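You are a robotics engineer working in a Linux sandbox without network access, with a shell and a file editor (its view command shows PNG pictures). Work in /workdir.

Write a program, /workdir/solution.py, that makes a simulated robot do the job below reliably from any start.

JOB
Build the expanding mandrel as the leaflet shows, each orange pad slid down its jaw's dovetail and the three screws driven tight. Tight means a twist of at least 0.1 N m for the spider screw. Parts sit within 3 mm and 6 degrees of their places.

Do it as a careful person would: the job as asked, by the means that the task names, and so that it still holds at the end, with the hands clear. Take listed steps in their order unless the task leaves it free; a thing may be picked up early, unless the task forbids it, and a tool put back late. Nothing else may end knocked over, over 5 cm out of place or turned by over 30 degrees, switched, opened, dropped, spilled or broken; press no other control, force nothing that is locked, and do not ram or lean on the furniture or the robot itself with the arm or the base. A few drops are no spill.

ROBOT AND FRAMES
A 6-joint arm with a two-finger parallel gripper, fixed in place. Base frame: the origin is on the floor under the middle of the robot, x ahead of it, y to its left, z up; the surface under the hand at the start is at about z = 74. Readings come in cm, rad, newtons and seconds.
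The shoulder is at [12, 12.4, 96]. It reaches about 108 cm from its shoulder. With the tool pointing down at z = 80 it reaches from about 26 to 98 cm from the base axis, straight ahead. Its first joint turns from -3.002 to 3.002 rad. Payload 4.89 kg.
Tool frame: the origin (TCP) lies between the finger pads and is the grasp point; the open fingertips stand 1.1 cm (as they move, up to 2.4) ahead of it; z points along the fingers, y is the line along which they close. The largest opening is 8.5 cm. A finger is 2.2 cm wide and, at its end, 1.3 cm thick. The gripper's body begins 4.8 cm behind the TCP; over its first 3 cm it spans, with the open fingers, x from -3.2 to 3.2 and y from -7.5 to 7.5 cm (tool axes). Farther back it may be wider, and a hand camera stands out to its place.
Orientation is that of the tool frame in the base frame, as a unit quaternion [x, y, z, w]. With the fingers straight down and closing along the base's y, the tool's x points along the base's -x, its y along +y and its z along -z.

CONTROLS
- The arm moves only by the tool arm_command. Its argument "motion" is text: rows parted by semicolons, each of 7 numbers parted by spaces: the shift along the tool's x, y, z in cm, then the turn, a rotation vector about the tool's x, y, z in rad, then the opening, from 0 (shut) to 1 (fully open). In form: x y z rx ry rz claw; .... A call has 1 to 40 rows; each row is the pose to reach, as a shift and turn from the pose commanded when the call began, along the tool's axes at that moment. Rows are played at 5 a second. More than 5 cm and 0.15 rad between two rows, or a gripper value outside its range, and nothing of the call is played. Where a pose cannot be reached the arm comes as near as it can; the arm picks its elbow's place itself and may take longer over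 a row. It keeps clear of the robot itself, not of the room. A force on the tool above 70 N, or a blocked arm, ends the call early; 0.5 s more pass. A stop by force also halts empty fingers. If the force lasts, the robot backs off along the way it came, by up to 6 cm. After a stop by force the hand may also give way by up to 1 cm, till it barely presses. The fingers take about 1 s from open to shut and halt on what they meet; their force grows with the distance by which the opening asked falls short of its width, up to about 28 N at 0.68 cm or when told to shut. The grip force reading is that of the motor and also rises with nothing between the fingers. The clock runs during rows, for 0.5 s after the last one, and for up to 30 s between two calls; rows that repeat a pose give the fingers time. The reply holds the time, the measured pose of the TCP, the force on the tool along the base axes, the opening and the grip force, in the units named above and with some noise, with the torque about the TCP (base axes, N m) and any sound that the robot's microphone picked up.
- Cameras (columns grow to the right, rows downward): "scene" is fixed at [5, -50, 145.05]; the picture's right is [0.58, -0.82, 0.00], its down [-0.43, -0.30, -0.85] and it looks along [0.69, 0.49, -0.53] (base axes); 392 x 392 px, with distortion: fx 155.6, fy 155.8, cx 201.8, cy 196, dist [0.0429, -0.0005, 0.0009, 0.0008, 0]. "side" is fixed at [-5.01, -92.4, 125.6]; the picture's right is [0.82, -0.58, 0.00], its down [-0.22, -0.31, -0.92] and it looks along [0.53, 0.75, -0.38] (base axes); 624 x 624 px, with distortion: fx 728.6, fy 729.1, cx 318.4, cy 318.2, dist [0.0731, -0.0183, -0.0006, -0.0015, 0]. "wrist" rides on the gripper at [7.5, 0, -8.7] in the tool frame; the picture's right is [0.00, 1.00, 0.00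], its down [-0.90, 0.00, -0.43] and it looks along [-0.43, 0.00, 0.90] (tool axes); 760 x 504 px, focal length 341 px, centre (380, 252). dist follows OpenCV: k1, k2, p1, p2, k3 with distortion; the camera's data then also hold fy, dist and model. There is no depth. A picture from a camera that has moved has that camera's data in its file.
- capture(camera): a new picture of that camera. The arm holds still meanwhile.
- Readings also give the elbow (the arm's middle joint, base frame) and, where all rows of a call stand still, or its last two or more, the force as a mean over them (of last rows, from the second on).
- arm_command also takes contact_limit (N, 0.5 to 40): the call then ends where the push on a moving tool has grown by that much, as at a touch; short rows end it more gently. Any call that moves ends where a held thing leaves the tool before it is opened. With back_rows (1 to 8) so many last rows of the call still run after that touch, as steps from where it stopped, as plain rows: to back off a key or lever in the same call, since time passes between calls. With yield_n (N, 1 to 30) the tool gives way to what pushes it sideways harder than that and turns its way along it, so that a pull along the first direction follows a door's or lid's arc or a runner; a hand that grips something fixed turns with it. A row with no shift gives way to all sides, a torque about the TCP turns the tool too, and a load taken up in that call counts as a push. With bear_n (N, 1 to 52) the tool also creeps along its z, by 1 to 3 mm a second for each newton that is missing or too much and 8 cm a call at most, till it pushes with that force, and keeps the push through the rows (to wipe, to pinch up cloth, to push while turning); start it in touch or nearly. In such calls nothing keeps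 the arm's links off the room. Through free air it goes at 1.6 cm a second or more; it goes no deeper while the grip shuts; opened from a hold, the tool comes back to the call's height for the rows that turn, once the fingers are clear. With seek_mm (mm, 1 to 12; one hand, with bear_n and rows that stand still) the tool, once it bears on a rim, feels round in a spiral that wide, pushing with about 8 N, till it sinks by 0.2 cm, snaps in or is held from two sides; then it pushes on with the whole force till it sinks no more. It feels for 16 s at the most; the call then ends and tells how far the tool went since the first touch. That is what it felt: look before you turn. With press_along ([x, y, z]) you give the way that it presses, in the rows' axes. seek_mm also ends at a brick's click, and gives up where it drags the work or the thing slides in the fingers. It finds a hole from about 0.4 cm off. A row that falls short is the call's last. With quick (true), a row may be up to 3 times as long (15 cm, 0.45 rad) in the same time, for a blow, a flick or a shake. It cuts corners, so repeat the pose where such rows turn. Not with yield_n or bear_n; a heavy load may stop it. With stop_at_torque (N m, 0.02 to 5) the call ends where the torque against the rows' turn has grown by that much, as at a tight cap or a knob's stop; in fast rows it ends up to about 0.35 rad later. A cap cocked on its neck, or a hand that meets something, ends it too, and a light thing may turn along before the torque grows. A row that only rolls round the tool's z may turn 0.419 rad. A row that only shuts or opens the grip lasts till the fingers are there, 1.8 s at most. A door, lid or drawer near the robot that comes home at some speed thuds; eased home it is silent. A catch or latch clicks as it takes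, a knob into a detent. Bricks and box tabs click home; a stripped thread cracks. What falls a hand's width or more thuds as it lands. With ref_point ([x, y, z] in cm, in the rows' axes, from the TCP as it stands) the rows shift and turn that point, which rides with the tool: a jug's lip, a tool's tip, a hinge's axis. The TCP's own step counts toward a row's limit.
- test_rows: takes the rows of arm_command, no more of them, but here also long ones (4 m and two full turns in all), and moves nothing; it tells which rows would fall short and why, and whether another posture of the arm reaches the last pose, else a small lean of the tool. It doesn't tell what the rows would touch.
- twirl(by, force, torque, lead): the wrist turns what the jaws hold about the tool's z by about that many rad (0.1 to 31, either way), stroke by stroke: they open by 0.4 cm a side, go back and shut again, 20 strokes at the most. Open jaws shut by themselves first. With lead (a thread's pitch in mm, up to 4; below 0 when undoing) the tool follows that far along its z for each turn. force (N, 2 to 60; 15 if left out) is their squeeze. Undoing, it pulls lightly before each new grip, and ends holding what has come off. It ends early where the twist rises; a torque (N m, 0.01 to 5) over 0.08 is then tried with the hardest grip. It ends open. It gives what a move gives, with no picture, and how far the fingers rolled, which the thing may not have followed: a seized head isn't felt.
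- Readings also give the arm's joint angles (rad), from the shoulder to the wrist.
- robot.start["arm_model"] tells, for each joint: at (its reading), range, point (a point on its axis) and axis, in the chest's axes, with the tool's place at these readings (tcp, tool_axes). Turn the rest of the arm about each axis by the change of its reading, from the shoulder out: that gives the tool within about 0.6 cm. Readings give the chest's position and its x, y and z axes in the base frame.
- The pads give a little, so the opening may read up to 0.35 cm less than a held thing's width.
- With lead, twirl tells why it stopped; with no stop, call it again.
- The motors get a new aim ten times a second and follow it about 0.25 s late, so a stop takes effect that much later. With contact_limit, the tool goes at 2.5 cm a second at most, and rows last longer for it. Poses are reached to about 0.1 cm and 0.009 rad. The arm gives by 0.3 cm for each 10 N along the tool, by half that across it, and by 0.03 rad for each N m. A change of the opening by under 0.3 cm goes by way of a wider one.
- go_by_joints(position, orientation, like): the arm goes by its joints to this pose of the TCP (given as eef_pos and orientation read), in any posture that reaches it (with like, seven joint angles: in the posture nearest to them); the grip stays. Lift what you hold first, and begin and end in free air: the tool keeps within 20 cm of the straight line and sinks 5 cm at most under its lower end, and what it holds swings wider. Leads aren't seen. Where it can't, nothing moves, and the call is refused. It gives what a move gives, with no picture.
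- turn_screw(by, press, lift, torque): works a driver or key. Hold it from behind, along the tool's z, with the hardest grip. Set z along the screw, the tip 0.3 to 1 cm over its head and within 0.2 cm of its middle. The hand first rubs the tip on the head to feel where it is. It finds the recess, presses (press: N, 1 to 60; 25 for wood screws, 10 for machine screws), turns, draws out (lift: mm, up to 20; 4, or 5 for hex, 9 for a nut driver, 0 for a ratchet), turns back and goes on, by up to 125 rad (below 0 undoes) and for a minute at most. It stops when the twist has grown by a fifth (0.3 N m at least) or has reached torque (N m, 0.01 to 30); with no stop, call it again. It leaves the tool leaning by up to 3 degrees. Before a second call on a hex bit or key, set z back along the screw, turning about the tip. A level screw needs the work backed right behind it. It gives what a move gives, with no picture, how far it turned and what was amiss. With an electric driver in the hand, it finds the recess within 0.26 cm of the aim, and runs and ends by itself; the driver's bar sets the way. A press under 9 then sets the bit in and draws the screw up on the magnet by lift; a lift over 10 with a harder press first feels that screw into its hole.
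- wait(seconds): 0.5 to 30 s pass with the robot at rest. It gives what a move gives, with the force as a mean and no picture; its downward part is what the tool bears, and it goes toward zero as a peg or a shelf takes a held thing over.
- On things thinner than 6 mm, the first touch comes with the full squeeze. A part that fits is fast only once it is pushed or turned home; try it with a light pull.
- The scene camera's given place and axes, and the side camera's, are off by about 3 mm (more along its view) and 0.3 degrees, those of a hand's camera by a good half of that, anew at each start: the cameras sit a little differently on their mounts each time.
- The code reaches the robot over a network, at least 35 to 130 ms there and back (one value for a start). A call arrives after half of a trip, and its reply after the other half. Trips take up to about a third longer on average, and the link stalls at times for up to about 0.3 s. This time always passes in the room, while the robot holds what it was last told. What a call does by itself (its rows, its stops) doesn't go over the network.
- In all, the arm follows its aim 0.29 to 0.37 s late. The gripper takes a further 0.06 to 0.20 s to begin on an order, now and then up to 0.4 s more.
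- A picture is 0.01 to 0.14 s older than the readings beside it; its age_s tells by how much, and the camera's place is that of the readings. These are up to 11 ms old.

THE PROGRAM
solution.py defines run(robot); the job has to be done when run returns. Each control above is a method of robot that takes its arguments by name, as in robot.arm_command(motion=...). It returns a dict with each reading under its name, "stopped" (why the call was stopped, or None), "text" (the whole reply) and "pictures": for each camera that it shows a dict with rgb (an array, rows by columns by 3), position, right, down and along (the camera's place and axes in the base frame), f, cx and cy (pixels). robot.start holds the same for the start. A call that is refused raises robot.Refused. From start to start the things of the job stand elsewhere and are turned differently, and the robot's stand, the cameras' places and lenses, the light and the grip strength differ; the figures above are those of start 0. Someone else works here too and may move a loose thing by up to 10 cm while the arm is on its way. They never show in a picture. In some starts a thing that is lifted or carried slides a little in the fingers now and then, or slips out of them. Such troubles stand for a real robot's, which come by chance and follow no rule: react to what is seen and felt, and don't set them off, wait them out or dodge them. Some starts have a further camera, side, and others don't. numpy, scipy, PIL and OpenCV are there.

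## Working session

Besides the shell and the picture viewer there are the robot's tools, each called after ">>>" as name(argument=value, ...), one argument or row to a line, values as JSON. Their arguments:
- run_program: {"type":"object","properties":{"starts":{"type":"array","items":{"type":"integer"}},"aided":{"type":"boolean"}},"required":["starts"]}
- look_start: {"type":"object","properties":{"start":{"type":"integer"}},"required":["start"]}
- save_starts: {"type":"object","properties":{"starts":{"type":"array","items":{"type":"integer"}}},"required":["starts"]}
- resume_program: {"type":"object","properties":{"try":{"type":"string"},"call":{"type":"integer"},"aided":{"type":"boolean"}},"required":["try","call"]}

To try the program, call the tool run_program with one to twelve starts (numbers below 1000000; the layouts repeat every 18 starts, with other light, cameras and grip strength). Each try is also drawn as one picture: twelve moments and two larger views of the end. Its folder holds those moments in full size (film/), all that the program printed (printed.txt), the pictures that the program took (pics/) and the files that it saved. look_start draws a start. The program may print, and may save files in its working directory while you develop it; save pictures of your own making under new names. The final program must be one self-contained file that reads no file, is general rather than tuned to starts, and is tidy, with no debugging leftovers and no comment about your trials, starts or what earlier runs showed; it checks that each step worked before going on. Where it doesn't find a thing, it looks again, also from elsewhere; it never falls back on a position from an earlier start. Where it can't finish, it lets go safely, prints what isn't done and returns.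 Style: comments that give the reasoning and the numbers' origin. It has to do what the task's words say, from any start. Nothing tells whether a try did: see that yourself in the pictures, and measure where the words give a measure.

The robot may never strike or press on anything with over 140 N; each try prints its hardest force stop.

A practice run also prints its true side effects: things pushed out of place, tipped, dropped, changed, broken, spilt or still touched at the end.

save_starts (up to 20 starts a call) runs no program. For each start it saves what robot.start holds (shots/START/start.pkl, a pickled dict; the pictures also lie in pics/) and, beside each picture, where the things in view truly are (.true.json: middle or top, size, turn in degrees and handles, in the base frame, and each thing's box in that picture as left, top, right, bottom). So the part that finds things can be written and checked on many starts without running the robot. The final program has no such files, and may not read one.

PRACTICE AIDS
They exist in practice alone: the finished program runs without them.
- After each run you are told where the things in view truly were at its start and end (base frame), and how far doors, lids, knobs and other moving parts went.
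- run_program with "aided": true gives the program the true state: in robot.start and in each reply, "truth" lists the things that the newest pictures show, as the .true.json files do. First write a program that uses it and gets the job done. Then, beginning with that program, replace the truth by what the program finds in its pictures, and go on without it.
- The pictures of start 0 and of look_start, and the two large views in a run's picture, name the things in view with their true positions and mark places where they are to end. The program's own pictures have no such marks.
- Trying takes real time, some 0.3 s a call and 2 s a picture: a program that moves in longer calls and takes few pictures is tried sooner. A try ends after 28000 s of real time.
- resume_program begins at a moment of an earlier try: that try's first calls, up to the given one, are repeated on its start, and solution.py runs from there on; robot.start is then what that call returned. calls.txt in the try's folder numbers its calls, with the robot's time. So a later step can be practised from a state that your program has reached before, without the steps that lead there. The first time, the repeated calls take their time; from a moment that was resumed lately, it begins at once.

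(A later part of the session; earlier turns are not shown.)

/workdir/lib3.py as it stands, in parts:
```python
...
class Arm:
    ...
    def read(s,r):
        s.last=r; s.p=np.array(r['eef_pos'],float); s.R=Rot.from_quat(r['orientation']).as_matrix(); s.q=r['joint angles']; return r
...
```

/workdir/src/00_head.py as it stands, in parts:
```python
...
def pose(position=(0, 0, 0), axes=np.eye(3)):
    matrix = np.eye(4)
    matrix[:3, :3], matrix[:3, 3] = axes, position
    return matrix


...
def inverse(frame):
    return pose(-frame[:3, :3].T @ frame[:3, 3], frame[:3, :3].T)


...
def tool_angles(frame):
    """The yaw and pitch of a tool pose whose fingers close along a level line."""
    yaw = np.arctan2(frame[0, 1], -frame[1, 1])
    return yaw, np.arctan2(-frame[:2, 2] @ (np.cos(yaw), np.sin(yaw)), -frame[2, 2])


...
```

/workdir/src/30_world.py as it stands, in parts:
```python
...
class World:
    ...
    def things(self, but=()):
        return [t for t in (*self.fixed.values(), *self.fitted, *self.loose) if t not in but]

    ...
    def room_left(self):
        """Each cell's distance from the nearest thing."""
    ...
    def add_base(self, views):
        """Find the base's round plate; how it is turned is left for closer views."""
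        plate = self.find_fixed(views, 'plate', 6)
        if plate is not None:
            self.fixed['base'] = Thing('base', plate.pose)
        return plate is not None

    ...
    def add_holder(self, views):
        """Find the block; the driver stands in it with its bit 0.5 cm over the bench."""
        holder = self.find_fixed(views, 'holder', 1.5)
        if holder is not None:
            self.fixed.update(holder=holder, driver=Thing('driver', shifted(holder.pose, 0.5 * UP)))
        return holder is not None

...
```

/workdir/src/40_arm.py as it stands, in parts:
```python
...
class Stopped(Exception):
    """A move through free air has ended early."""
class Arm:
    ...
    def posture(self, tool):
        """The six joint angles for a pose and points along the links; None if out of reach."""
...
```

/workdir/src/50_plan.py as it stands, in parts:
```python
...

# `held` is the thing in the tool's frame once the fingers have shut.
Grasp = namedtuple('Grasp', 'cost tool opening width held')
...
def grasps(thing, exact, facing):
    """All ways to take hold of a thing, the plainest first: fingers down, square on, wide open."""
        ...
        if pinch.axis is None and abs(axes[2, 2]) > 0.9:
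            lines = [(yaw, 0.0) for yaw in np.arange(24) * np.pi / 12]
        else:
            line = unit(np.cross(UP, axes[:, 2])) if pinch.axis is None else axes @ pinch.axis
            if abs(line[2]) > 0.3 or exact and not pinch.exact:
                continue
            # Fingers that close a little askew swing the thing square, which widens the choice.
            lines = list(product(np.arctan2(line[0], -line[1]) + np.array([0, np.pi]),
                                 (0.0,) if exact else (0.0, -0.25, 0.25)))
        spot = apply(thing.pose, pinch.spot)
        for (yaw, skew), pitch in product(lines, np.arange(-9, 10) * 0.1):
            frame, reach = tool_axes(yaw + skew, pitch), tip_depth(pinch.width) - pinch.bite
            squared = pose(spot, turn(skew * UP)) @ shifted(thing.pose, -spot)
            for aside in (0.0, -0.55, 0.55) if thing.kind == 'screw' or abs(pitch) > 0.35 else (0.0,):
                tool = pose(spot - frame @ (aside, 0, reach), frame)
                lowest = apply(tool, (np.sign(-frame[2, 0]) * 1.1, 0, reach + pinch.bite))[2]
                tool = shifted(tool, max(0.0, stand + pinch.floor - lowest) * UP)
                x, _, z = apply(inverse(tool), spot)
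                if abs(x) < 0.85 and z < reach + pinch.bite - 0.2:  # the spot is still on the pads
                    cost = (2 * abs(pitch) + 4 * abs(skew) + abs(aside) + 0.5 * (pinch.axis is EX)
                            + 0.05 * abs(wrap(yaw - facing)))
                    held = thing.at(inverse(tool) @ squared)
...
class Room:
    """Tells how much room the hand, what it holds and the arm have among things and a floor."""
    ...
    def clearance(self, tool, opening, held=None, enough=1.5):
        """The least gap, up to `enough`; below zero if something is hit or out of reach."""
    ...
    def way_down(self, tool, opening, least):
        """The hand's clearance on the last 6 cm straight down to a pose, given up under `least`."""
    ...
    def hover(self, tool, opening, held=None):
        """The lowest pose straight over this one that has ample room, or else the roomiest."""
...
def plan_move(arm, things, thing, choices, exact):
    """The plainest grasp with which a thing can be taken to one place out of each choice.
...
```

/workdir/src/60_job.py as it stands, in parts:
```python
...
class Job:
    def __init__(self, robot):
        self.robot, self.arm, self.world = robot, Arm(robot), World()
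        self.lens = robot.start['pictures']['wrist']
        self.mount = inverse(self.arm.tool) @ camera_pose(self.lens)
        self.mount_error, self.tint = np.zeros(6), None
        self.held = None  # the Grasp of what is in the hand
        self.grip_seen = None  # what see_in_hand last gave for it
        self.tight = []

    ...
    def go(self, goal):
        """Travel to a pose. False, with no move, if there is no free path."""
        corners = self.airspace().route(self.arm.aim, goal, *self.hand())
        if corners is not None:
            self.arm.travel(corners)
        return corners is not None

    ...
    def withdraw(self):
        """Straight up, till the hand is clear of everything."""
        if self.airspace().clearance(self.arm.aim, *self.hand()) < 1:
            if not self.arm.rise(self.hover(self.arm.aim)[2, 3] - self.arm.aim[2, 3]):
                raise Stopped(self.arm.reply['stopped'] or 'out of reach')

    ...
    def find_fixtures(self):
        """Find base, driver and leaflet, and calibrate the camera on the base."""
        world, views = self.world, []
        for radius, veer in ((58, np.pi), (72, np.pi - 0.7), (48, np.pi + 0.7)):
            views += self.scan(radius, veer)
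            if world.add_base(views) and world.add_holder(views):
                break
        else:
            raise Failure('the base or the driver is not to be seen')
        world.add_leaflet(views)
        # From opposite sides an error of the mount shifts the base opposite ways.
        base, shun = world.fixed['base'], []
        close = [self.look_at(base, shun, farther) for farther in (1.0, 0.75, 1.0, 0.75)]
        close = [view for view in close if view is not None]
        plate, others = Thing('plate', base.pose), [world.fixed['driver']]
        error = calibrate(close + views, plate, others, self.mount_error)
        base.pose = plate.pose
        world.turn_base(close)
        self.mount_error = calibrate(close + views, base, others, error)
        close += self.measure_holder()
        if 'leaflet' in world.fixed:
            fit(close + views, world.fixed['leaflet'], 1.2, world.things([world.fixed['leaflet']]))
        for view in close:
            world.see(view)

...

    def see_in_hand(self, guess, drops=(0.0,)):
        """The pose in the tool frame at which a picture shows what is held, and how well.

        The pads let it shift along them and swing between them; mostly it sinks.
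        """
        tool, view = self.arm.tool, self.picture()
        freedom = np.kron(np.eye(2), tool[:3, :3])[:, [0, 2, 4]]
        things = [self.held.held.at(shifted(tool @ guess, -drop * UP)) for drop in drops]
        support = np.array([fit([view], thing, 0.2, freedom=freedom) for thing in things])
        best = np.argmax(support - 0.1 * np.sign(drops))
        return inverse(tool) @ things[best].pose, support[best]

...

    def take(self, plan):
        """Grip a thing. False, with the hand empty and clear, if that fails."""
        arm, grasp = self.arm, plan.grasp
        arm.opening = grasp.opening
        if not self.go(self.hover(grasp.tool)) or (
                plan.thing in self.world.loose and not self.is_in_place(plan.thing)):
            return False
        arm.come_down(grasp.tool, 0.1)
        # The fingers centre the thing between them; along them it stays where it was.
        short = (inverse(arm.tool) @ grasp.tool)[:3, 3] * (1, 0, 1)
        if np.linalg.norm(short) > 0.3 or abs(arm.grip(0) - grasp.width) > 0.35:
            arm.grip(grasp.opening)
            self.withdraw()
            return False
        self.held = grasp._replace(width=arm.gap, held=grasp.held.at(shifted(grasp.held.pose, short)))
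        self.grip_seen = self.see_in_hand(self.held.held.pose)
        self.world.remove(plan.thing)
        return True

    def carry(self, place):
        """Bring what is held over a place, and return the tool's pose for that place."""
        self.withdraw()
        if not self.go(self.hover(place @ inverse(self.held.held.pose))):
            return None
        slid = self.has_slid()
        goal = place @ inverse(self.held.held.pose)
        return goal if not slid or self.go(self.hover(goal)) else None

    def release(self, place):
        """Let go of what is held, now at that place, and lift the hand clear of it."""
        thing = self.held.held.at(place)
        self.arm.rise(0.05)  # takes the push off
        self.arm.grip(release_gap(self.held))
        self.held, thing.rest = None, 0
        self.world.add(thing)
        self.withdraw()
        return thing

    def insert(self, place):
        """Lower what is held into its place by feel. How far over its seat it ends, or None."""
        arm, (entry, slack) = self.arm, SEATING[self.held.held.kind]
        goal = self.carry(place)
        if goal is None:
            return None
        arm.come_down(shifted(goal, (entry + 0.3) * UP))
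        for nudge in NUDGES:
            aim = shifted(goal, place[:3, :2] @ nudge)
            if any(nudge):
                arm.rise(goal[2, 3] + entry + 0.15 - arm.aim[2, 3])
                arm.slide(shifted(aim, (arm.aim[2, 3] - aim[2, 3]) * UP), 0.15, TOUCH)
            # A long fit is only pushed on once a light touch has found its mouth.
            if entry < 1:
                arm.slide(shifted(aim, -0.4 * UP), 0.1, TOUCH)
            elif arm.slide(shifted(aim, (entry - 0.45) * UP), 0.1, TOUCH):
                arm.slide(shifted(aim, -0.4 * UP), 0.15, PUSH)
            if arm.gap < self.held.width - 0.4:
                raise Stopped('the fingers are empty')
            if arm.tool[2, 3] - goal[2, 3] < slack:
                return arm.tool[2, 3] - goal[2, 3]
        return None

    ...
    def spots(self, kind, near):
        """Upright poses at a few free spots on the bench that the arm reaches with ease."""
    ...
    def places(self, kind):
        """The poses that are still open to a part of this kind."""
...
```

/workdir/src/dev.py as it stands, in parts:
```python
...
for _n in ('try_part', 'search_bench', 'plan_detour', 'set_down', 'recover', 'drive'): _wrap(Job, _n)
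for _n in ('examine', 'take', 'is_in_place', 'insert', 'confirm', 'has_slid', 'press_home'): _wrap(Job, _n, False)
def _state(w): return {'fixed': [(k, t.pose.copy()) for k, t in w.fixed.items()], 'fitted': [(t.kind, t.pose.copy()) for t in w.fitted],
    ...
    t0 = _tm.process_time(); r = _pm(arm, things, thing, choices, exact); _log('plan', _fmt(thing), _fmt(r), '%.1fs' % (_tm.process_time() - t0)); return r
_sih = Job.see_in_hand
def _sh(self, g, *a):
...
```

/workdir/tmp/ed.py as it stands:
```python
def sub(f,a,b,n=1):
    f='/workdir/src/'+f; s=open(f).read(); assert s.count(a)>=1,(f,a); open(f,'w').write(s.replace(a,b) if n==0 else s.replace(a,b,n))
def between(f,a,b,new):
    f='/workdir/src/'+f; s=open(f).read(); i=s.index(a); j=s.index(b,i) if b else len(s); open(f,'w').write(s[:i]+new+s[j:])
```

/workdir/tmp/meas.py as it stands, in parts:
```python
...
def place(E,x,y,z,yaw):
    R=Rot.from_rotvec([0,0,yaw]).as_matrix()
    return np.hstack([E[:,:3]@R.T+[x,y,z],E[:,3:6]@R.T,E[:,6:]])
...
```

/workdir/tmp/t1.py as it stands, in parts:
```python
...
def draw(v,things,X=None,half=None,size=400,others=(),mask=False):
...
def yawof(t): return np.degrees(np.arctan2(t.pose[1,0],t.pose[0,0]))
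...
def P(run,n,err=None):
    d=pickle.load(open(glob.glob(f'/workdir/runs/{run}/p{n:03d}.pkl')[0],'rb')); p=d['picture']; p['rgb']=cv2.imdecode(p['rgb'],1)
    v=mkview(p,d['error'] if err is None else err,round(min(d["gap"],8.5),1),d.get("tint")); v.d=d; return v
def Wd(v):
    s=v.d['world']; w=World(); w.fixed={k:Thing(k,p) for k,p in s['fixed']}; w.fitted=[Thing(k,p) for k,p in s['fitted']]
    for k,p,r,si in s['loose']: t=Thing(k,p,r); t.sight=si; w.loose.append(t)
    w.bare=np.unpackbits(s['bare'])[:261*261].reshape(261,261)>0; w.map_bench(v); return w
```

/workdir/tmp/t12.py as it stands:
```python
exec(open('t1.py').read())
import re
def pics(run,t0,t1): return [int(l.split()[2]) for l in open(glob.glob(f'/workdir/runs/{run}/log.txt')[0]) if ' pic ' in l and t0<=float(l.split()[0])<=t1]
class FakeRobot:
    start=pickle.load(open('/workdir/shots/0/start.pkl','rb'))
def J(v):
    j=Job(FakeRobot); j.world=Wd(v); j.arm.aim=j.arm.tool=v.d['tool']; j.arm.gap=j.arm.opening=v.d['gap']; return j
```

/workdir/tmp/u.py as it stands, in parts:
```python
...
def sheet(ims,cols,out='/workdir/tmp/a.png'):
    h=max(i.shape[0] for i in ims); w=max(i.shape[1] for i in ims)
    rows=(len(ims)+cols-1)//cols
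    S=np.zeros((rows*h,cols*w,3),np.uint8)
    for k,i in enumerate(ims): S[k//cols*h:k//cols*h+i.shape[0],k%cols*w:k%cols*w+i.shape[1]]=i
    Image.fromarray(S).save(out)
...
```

```bash
cd /workdir
cd tmp; python3 - <<'E'
from ed import *
f='60_job.py'
between(f,"    def see_in_hand(","    def take(","")
sub(f,"        self.grip_seen = self.see_in_hand(self.held.held.pose)\n","")
sub(f,"        self.grip_seen = None  # what see_in_hand last gave for it\n","")
between(f,"    def carry(self, place):","    def release(",'''    def check_grip(self):
        if self.arm.gap < self.held.width - 0.4:
            raise Stopped('the fingers are empty')

    def carry(self, place):
        """Bring what is held over a place, and return the tool's pose for that place."""
        goal = place @ inverse(self.held.held.pose)
        self.withdraw()
        arrived = self.go(self.hover(goal))
        self.check_grip()
        return goal if arrived else None

''')
sub(f,"""            if arm.gap < self.held.width - 0.4:
                raise Stopped('the fingers are empty')
""","            self.check_grip()\n")
sub(f,"            if world.add_base(views) and world.add_holder(views):","            if ('base' in world.fixed or world.add_base(views)) and world.add_holder(views):")
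between('dev.py',"_sih = Job","_ff =","")
sub('dev.py',"'has_slid', ","")
f='50_plan.py'
sub(f,"(0.0,) if exact else (0.0, -0.25, 0.25)))","(0.0,) if exact else np.arange(-2, 3) * 0.25))")
sub(f,"np.arange(-9, 10) * 0.1):","PITCHES):")
sub(f,"for aside in (0.0, -0.55, 0.55) if thing.kind == 'screw' or abs(pitch) > 0.35 else (0.0,):","for aside in (0.0, -0.55, 0.55):")
sub(f,"# `held` is the thing","PITCHES = np.r_[-12:-5:1.5, -4:5, 6:13:1.5] / 10\n\n# `held` is the thing")
E
cat > t16.py <<'E'
exec(open('t12.py').read())
for run,t0,t1,kind,X in (('022_start10',900,949,'pad',(32,-24)),('022_start1',1100,1155,'screw',(59.4,29.5)),('022_start14',600,800,'jaw',(48.7,94))):
    v=P(run,pics(run,t0,t1)[-1]); j=J(v); w=j.world; t=min([x for x in w.loose if x.kind==kind],key=lambda x:np.linalg.norm(x.pose[:2,3]-X)); print(t.pose[:3,3],t.rest,yawof(t))
    for exact in (True,False):
        a=time.time(); p=plan_move(j.arm,w.things(),t,[j.places(kind) if exact else j.spots(kind,t.middle)],exact)
        print(exact,'%.1fs'%(time.time()-a),p and (p.grasp.cost,np.round(tool_angles(p.grasp.tool),2),p.grasp.opening,Room(j.arm,w.things([t])).way_down(p.grasp.tool,p.grasp.opening,0)))
    if kind=='screw': sheet([draw(v,w.things(),t.middle,8,400)],1)
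    if kind=='jaw':
        import collections; C=collections.Counter()
        for g in grasps(t,False,0):
            if j.arm.posture(g.tool) is not None: C[tuple(o.kind for o in w.things() if Room(j.arm,[o]).clearance(g.tool,g.opening)<.1)[:3]]+=1
        print(C,[(k,x.pose[:2,3]) for k,x in w.fixed.items()])
E
python3 t16.py
```

```text
[ 32.177 -24.077  74.   ] 0 155.36737396626899
True 0.2s (np.float64(0.6234972659347461), array([2.71, 0.  ]), 5.5, np.float64(0.5386319543751568))
False 0.3s (np.float64(0.6234972659347461), array([2.71, 0.  ]), np.float64(5.5), np.float64(0.5386319543751568))
[59.445 29.517 74.   ] 0 14.70219474650576
True 6.7s None
False 6.7s None
[  9.568 105.274  78.2  ] 5 91.15092048514967
True 0.1s None
False 1.0s None
Counter({('base', 'holder', 'driver'): 122, ('base', 'leaflet'): 36, ('leaflet',): 26, ('base', 'leaflet', 'jaw'): 22, ('base', 'leaflet', 'spring'): 22, ('leaflet', 'pad', 'pad'): 4, ('leaflet', 'cone'): 4, ('leaflet', 'jaw', 'cone'): 2}) [('base', array([29.41 , 69.994])), ('holder', array([50.445, 85.013])), ('driver', array([50.445, 85.013])), ('leaflet', array([33.057, 92.608])), ('wall', array([31.546, 94.326]))]
```

```bash
cd /workdir/tmp; grep -E 'leaflet' ../runs/022_start14/log.txt | head -2 | cut -c1-150; python3 - <<'E'
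exec(open('t12.py').read())
v=P('022_start1',pics('022_start1',1100,1155)[-1]); w=Wd(v); a=draw(v,w.things(),(59.4,29.5,75),8,330)
ns=pics('022_start14',0,30); print(ns); last=P('022_start14',pics('022_start14',600,800)[-1]); w=Wd(last)
ims=[cv2.resize(draw(P('022_start14',n),[w.fixed['leaflet']],mask=True),(498,330),interpolation=cv2.INTER_AREA) for n in ns[1:3]]
m=np.dstack([w.bare,w.inset>1,w.room_left()<1]).astype('u1')*200; m=cv2.resize(m[150:260,80:230],None,fx=3,fy=3,interpolation=0)
sheet([np.hstack([a,m]),np.hstack(ims)],1)
E
```

```text
   11  fit add_leaflet <leaflet [31.55 94.33 74.  ] y88.3 r0 s0> moved [ 1.47 -0.21  0.  ] 6.8deg sup 0.19
   48  fit find_fixtures <leaflet [33.06 92.61 74.  ] y92.9 r0 s0> moved [ 1.51 -1.72  0.  ] 4.6deg sup 0.10
[1, 2, 3, 4, 5, 6, 7]
```

```bash
cd /workdir; wc -l src/*; ls tmp; ls
```

```text
   96 src/00_head.py
  238 src/10_shapes.py
  320 src/20_vision.py
  218 src/30_world.py
  159 src/40_arm.py
  233 src/50_plan.py
  470 src/60_job.py
   81 src/dev.py
 1815 total
P3.pkl
P4.pkl
Pbase.pkl
Pbase2.pkl
a.png
b.png
c1.py
ed.py
m1.py
m2.py
m2b.py
m2c.py
m3.py
m4.py
m5.py
m6.py
m7.py
m8.py
meas.py
sc.png
sd.png
sm.sh
t1.py
t10.py
t11.py
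t12.py
t13.py
t14.py
t15.py
t16.py
t2.py
t3.py
t4.py
t5.py
t6.py
t7.py
t8.py
t9.py
truth.py
u.py
v1.py
v2.py
v3.py
w0.png
w1.png
w2.png
world1.pkl
world10.pkl
world12.pkl
world13.pkl
world14.pkl
world15.pkl
world17.pkl
world2.pkl
world4.pkl
world6.pkl
world7.pkl
world9.pkl
body.py
build.sh
lib2.py
lib3.py
lib_motion.py
pics
runs
shots
solution.py
src
start0
tmp
xlib.py
```

View /workdir/tmp/a.png

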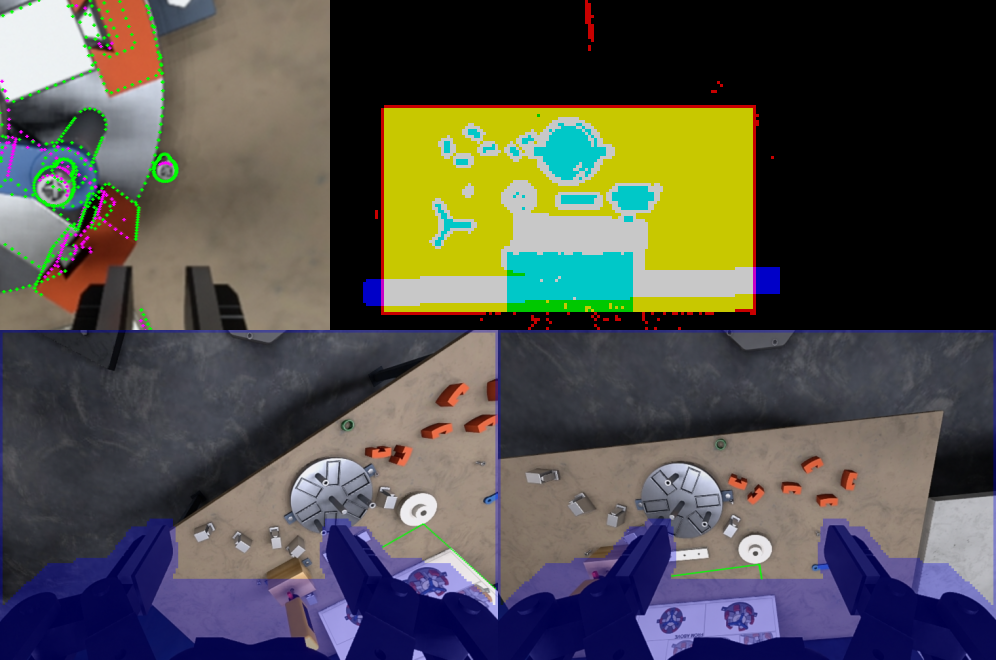

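```bash
cd /workdir; cat src/00_head.py src/10_shapes.py
```

```text
"""Build the expanding mandrel: spring, six jaws, six pads, cone, spider, three screws.

The wrist camera finds every thing by matching a solid model of it to the picture. The same
solids serve to plan grasps and paths that keep clear of the neighbours. Each part is looked at
again just before it is gripped, is lowered into its place by feel, and is checked in a picture.

Lengths are in cm, angles in rad, forces in N. A pose is a 4 x 4 matrix in the robot's base frame.
"""
import heapq
from collections import namedtuple
from functools import lru_cache
from itertools import product

import cv2
import numpy as np
from scipy.spatial import ConvexHull
from scipy.spatial.transform import Rotation

TABLE = 74.0  # height of the work surface, as the task gives it
EX, EY, UP = np.eye(3)


class Failure(Exception):
    """A step that can't be finished."""


# ---------------------------------------------------------------------------------------------
# Poses
# ---------------------------------------------------------------------------------------------

def unit(v):
    return v / (np.linalg.norm(v, axis=-1, keepdims=True) + 1e-12)


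def wrap(angle):
    return (angle + np.pi) % (2 * np.pi) - np.pi


def turn(vector):
    """The matrix of a rotation vector."""
    return cv2.Rodrigues(np.asarray(vector, float))[0]


def turn_vector(matrix):
    return Rotation.from_matrix(matrix).as_rotvec()


def pose(position=(0, 0, 0), axes=np.eye(3)):
    matrix = np.eye(4)
    matrix[:3, :3], matrix[:3, 3] = axes, position
    return matrix


def level(x, y, z, yaw=0.0):
    """The pose at a point that is turned about the vertical alone."""
    return pose((x, y, z), turn(yaw * UP))


def spins(frame, count):
    """Copies of a pose, evenly turned round its own z axis."""
    return [frame @ level(0, 0, 0, 2 * np.pi * k / count) for k in range(count)]


def shifted(frame, shift):
    return pose(frame[:3, 3] + shift, frame[:3, :3])


def inverse(frame):
    return pose(-frame[:3, :3].T @ frame[:3, 3], frame[:3, :3].T)


def apply(frame, points):
    return np.asarray(points, float) @ frame[:3, :3].T + frame[:3, 3]


def distance(a, b):
    """The level distance between the origins of two poses."""
    return np.linalg.norm(a[:2, 3] - b[:2, 3])


def tool_axes(yaw, pitch=0.0):
    """Fingers down with the camera toward `yaw`; `pitch` swings them away from the camera."""
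    return turn(yaw * UP) @ np.diag([1.0, -1.0, -1.0]) @ turn(-pitch * EY)


def tool_angles(frame):
    """The yaw and pitch of a tool pose whose fingers close along a level line."""
    yaw = np.arctan2(frame[0, 1], -frame[1, 1])
    return yaw, np.arctan2(-frame[:2, 2] @ (np.cos(yaw), np.sin(yaw)), -frame[2, 2])


def angle_between(a, b):
    """By how much two poses are turned against each other."""
    return np.arccos(np.clip((np.trace(a[:3, :3].T @ b[:3, :3]) - 1) / 2, -1, 1))


# ---------------------------------------------------------------------------------------------
# Solid models. The sizes were measured on the parts, by close pictures and by touch.
# ---------------------------------------------------------------------------------------------

def box(x0, x1, y0, y1, z0, z1):
    return np.array(list(product((x0, x1), (y0, y1), (z0, z1))), float)


def prism(outline, z0, z1):
    return np.array([(x, y, z) for x, y in outline for z in (z0, z1)], float)


def circle(radius, z, x=0.0, y=0.0, sides=20):
    angles = 2 * np.pi * np.arange(sides) / sides
    radius *= 1 + (np.pi / sides) ** 2 / 3  # so that the polygon has that radius on average
    return np.column_stack([x + radius * np.cos(angles), y + radius * np.sin(angles),
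                            np.full(sides, z)])


def cylinder(radius, z0, z1, x=0.0, y=0.0, sides=20):
    return np.vstack([circle(radius, z, x, y, sides) for z in (z0, z1)])


def around(points, count, start=0.0):
    """Copies of the points, evenly spaced round the z axis."""
    return [points @ turn((start + 2 * np.pi * k / count) * UP).T for k in range(count)]


def line_samples(a, b, spacing):
    """Rows of point and direction along a line."""
    count = max(1, round(np.linalg.norm(b - a) / spacing))
    share = (np.arange(count)[:, None] + 0.5) / count
    return np.hstack([a + share * (b - a), np.tile(unit(b - a), (count, 1))])


class Shape:
    """A union of convex solids, each given by its corners, with its origin under its middle.

    marks:  closed lines on its faces that show in a picture, such as the rims of holes.
    vague:  solids that take up room but whose edges and colour are no good for measuring.
    colour: its colour class (see View); if `shiny`, only faces that look up show it.
    spin:   the turn about its z after which it looks the same, 0 for a round thing.
    downs:  for each way in which it can lie, the rough direction that then points down.
    """

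    def __init__(self, solids, marks=(), vague=(), colour='grey', shiny=False,
                 spin=2 * np.pi, downs=(-UP,)):
        self.colour, self.shiny, self.spin = colour, shiny, spin
        self.solids = list(solids) + list(vague)
        self.corners = np.vstack(self.solids)
        self.middle = (self.corners.min(0) + self.corners.max(0)) / 2
        self.radius = np.linalg.norm(self.corners - self.middle, axis=1).max()
        spacing = np.clip(self.radius / 12, 0.1, 0.4)
        planes, faces, edges, skeleton = [], [], [], [self.corners]
        for index, corners in enumerate(self.solids):
            hull = ConvexHull(corners)
            skeleton += [samples[:, :3] for samples in self._edge_samples(hull, 0.7)]
            first = np.unique(hull.equations.round(4) + 0.0, axis=0, return_index=True)[1]
            planes.append(hull.equations[first])
            faces.append(self._face_numbers(index, planes[-1]))
            if index < len(solids):
                edges += self._edge_samples(hull, spacing)
        self.planes, self.skeleton = np.vstack(planes), np.vstack(skeleton)
        self.faces = np.unique(np.concatenate(faces), return_inverse=True)[1]
        self.starts = np.cumsum([0] + [len(p) for p in planes])
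        self.first_vague = self.starts[len(solids)]
        plain = sum(len(e) for e in edges)
        edges += [line_samples(a, b, spacing) for m in marks for a, b in zip(m, np.roll(m, 1, 0))]
        self.edges = np.vstack(edges)
        self.is_mark = np.arange(len(self.edges)) >= plain
        self.rests = [self._rest(unit(np.array(down, float))) for down in downs]

    @staticmethod
    def _face_numbers(index, planes):
        """One number for planes that coincide, and one for all facets of a rounded wall."""
        alike = (planes[:, :3] @ planes[:, :3].T > np.cos(0.35)).sum(1) > 1
        return [-1 - index if rounded else abs(hash(tuple(plane.round(3))))
                for plane, rounded in zip(planes, alike)]

    @staticmethod
    def _edge_samples(hull, spacing):
        samples = []
        for i, neighbours in enumerate(hull.neighbors):
            for k, j in enumerate(neighbours):
                if i < j and hull.equations[i, :3] @ hull.equations[j, :3] < 1 - 1e-6:
                    a, b = hull.points[np.delete(hull.simplices[i], k)]
                    samples.append(line_samples(a, b, spacing))
        return samples

    def _rest(self, down):
        """The pose in which it lies on z = 0 with the nearest flat of its hull down."""
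        flats = ConvexHull(self.corners).equations
        flat = flats[np.argmax(flats[:, :3] @ down)]
        axis = np.cross(flat[:3], -UP)
        axis = unit(axis) if np.linalg.norm(axis) > 1e-6 else EY
        axes = turn(axis * np.arccos(np.clip(-flat[2], -1, 1)))
        middle = axes @ self.middle if flat[2] > -0.99 else np.zeros(3)
        return pose((-middle[0], -middle[1], -flat[3]), axes)

    def cast(self, origin, rays):
        """For rays from one point: how many ray lengths to the surface, and which plane it is."""
        rate = (self.planes[:, :3] @ rays.T).astype(np.float32)
        rate[abs(rate) < 1e-9] = 1e-9
        reach = -(self.planes[:, :3] @ origin + self.planes[:, 3]).astype(np.float32)[:, None] / rate
        entry, leave = np.where(rate < 0, reach, -np.inf), np.where(rate > 0, reach, np.inf)
        depth, plane = np.full(len(rays), np.inf), np.full(len(rays), -1)
        for a, b in zip(self.starts, self.starts[1:]):
            near = entry[a:b].max(0)
            hit = (near < leave[a:b].min(0)) & (near < depth) & (near > 0)
            depth[hit], plane[hit] = near[hit], a + entry[a:b, hit].argmax(0)
        return depth, plane

    def clearance(self, points):
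        """A lower bound on each point's distance from the shape; negative inside it."""
        heights = self.planes[:, :3] @ points.T + self.planes[:, 3:]
        return np.maximum.reduceat(heights, self.starts[:-1]).min(0)


# Heights over the table and radii of the mandrel's base. Its x axis points at a post.
PLATE, RIM, POST, SPINDLE = 2.6, 3.27, 8.48, 10.7
POST_RADIUS = 7.0
JAW_RADIUS = 6.43  # a jaw's middle has play from 6.29 to 6.57 in its pocket
LEDGE = 0.8  # the step on a jaw on which its pad comes to rest
EYE = 0.6  # thickness of the spider's arms
HOLDER, BIT_TO_TOP = 6.9, 22.1  # height of the driver's block, and the driver's length


def _pad_solids():
    arc = [(np.sqrt(100 - y * y) - 9, y) for y in np.linspace(-2.1, 2.1, 7)]
    back = prism(arc + [(-0.3, 2.1), (-0.3, -2.1)], 0, 3.4)
    lip = prism([(-1, 0.51), (-1, 2.1), (-0.3, 2.1), (-0.3, 0.91)], 0, 3.4)
    return [back, lip, lip * (1, -1, 1)]


def _jaw_solids():
    body = np.array([(x, y, z) for x, z in ((-2.6, 0), (-1.64, 4.2), (1.36, 4.2), (1.36, 0))
                     for y in (-1.18, 1.18)])
    rail = np.array([(x, s * y, z) for s in (-1, 1) for x, y, z in (
        (1.36, 0.35, LEDGE), (2.05, 0.75, LEDGE), (1.36, 0.35, 3.5), (2.05, 0.75, 3.5),
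        (1.36, 0.15, 4.1), (1.85, 0.45, 4.1))])
    return [body, box(1.36, 2.6, -1.18, 1.18, 0, LEDGE), rail]


SHAPES = {
    'plate': Shape([cylinder(9.97, 0, PLATE, sides=60)], shiny=True, spin=0),
    'base': Shape(
        [cylinder(9.97, 0, PLATE, sides=60)] + around(cylinder(0.67, PLATE, POST, POST_RADIUS), 3),
        marks=around(circle(0.38, POST, POST_RADIUS), 3) + [circle(0.46, SPINDLE)],
        vague=[cylinder(0.68, PLATE, SPINDLE, sides=10), box(-1.4, 1.4, -13.7, 13.7, 0, 1)]  # lugs
        + around(box(3.4, 9.75, -1.55, 1.55, PLATE, RIM), 6, np.pi / 6), shiny=True),  # pockets
    'holder': Shape([box(-3.5, 3.5, -5.25, 5.25, 0, HOLDER)], marks=[circle(0.45, HOLDER)],
                    vague=[box(-1.3, 1.3, -7.9, 7.9, 0, 1)], colour='wood', spin=np.pi),
    'driver': Shape(
        [prism([(s * x, t * y) for x, y in ((2.2, 1.7), (1.9, 2.05)) for s in (-1, 1)
                for t in (-1, 1)], 12.0, BIT_TO_TOP - 0.15)],
        vague=[box(-3.2, 3.2, -0.6, 0.6, 9.6, 11.2), cylinder(1.3, 8.5, 12, sides=8),
               cylinder(0.35, 0, 8.5, sides=6)],  # bar, chuck and bit
        colour='yellow', spin=np.pi),
    'leaflet': Shape([np.array([(x, y, z) for x, z in ((0, 0), (15, 27), (17, 27), (17, 0))
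                                for y in (-21, 21)], float)]),
    'wall': Shape([box(18, 24, -70, 70, 0, 90)]),  # in the leaflet's frame: the bench's back
    'strip': Shape([box(-6.5, 6.5, -1.5, 1.5, 0, 1)], spin=np.pi),
    'spring': Shape([cylinder(1.22, 0, 1.8)], colour='green', spin=0, downs=(-UP, EX)),
    'jaw': Shape(_jaw_solids(), shiny=True, downs=(-UP, EY, -EY, -EX, (1, 0, 0.2), UP)),
    'pad': Shape(_pad_solids(), colour='orange', downs=(-UP, -EX, EX, EY)),
    'cone': Shape([np.vstack([circle(4.05, 0, sides=36), circle(4.5, 2.24, sides=36)]),
                   cylinder(1.8, 2.24, 4.0)], marks=[circle(0.75, 4.0)], shiny=True, spin=0),
    'spider': Shape(
        [cylinder(1.7, 0, 1.8)] + around(box(1, 6.6, -0.77, 0.77, 0, EYE), 3)
        + around(cylinder(0.95, 0, EYE, POST_RADIUS), 3),
        marks=[circle(0.76, 1.8)], colour='blue', spin=2 * np.pi / 3),
    'screw': Shape([np.vstack([cylinder(0.53, 1.4, 1.7), circle(0.42, 1.8)]),
                    cylinder(0.28, 0, 1.4)], spin=0, downs=(-UP, (1, 0, -0.2))),
}

FULLY_OPEN = 8.5
GAPS = (0, 1.1, 2.4, 3.4, 4.2, 6, 7.3, FULLY_OPEN)


def tip_depth(gap):
    """How far the fingertips stand ahead of the TCP; the fingers swing back as they open."""
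    return np.interp(gap, GAPS, (2.38, 2.43, 2.4, 2.31, 2.22, 1.87, 1.53, 1.1))


@lru_cache(maxsize=None)
def hand_shape(gap):
    """The gripper at an opening, in the tool frame."""
    half, tip = gap / 2, tip_depth(gap)
    link = np.interp(gap, GAPS, (-0.25, -0.44, -0.75, -1.05, -1.35, -2.1, -2.8, -3.5))
    finger = [box(-1.1, 1.1, half, half + 0.65, tip - 0.6, tip),
              box(-1.1, 1.1, half, half + 1.3, tip - 3.8, tip - 0.6),
              box(-1.3, 1.3, half + 0.3, half + 3.2, -5, tip - 3.3),
              box(-1.95, 1.95, half, half + 1.6, -5, tip - 3.75),
              box(-0.5, 0.5, half + 2.4, half + 3.95, -5, link)]
    body = [box(-1, 1, -7.5, 7.5, -9.5, -4.8), box(-0.7, 0.7, 5.9, 7.5, -4.8, -3.5),
            box(-0.7, 0.7, -7.5, -5.9, -4.8, -3.5), box(-3.2, 3.2, -3.8, 3.8, -10, -4.8),
            cylinder(4, -20, -10, sides=8), box(-5.5, -3, -1.8, 1.8, -12, -8.4),
            box(3, 10, -2.3, 2.3, -13, -8.4)]  # the last is the camera
    return Shape(finger + [solid * (1, -1, 1) for solid in finger] + body)


class Thing:
    """A shape at a pose. `rest` tells how it lies (0: upright), `sight` how well it was seen."""

    def __init__(self, kind, frame, rest=0, shape=None):
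        self.kind, self.pose, self.rest = kind, frame, rest
        self.shape = shape or SHAPES[kind]
        self.sight, self.tries = 0.0, 0

    @property
    def middle(self):
        return apply(self.pose, self.shape.middle)

    def at(self, frame):
        return Thing(self.kind, frame, self.rest, self.shape)

    def cast(self, origin, rays):
        return self.shape.cast(apply(inverse(self.pose), origin), rays @ self.pose[:3, :3])

    def shows_colour(self, plane):
        """Which of these planes (-1: none) are sure to show the colour of the shape."""
        rise = self.shape.planes[:, :3] @ self.pose[2, :3]
        return (plane >= 0) & (plane < self.shape.first_vague) & (
            (rise[plane] > 0.9) | (not self.shape.shiny))


def hidden(things, eye, points):
    """Which of the points lie behind one of the things, as seen from the eye."""
    rays, behind = points - eye, np.zeros(len(points), bool)
    directions = unit(rays)
    for thing in things:
        toward = thing.middle - eye
        near = toward @ toward - (directions @ toward) ** 2 < thing.shape.radius ** 2
        if near.any():
            behind[near] |= thing.cast(eye, rays[near])[0] < 0.996
    return behind
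```

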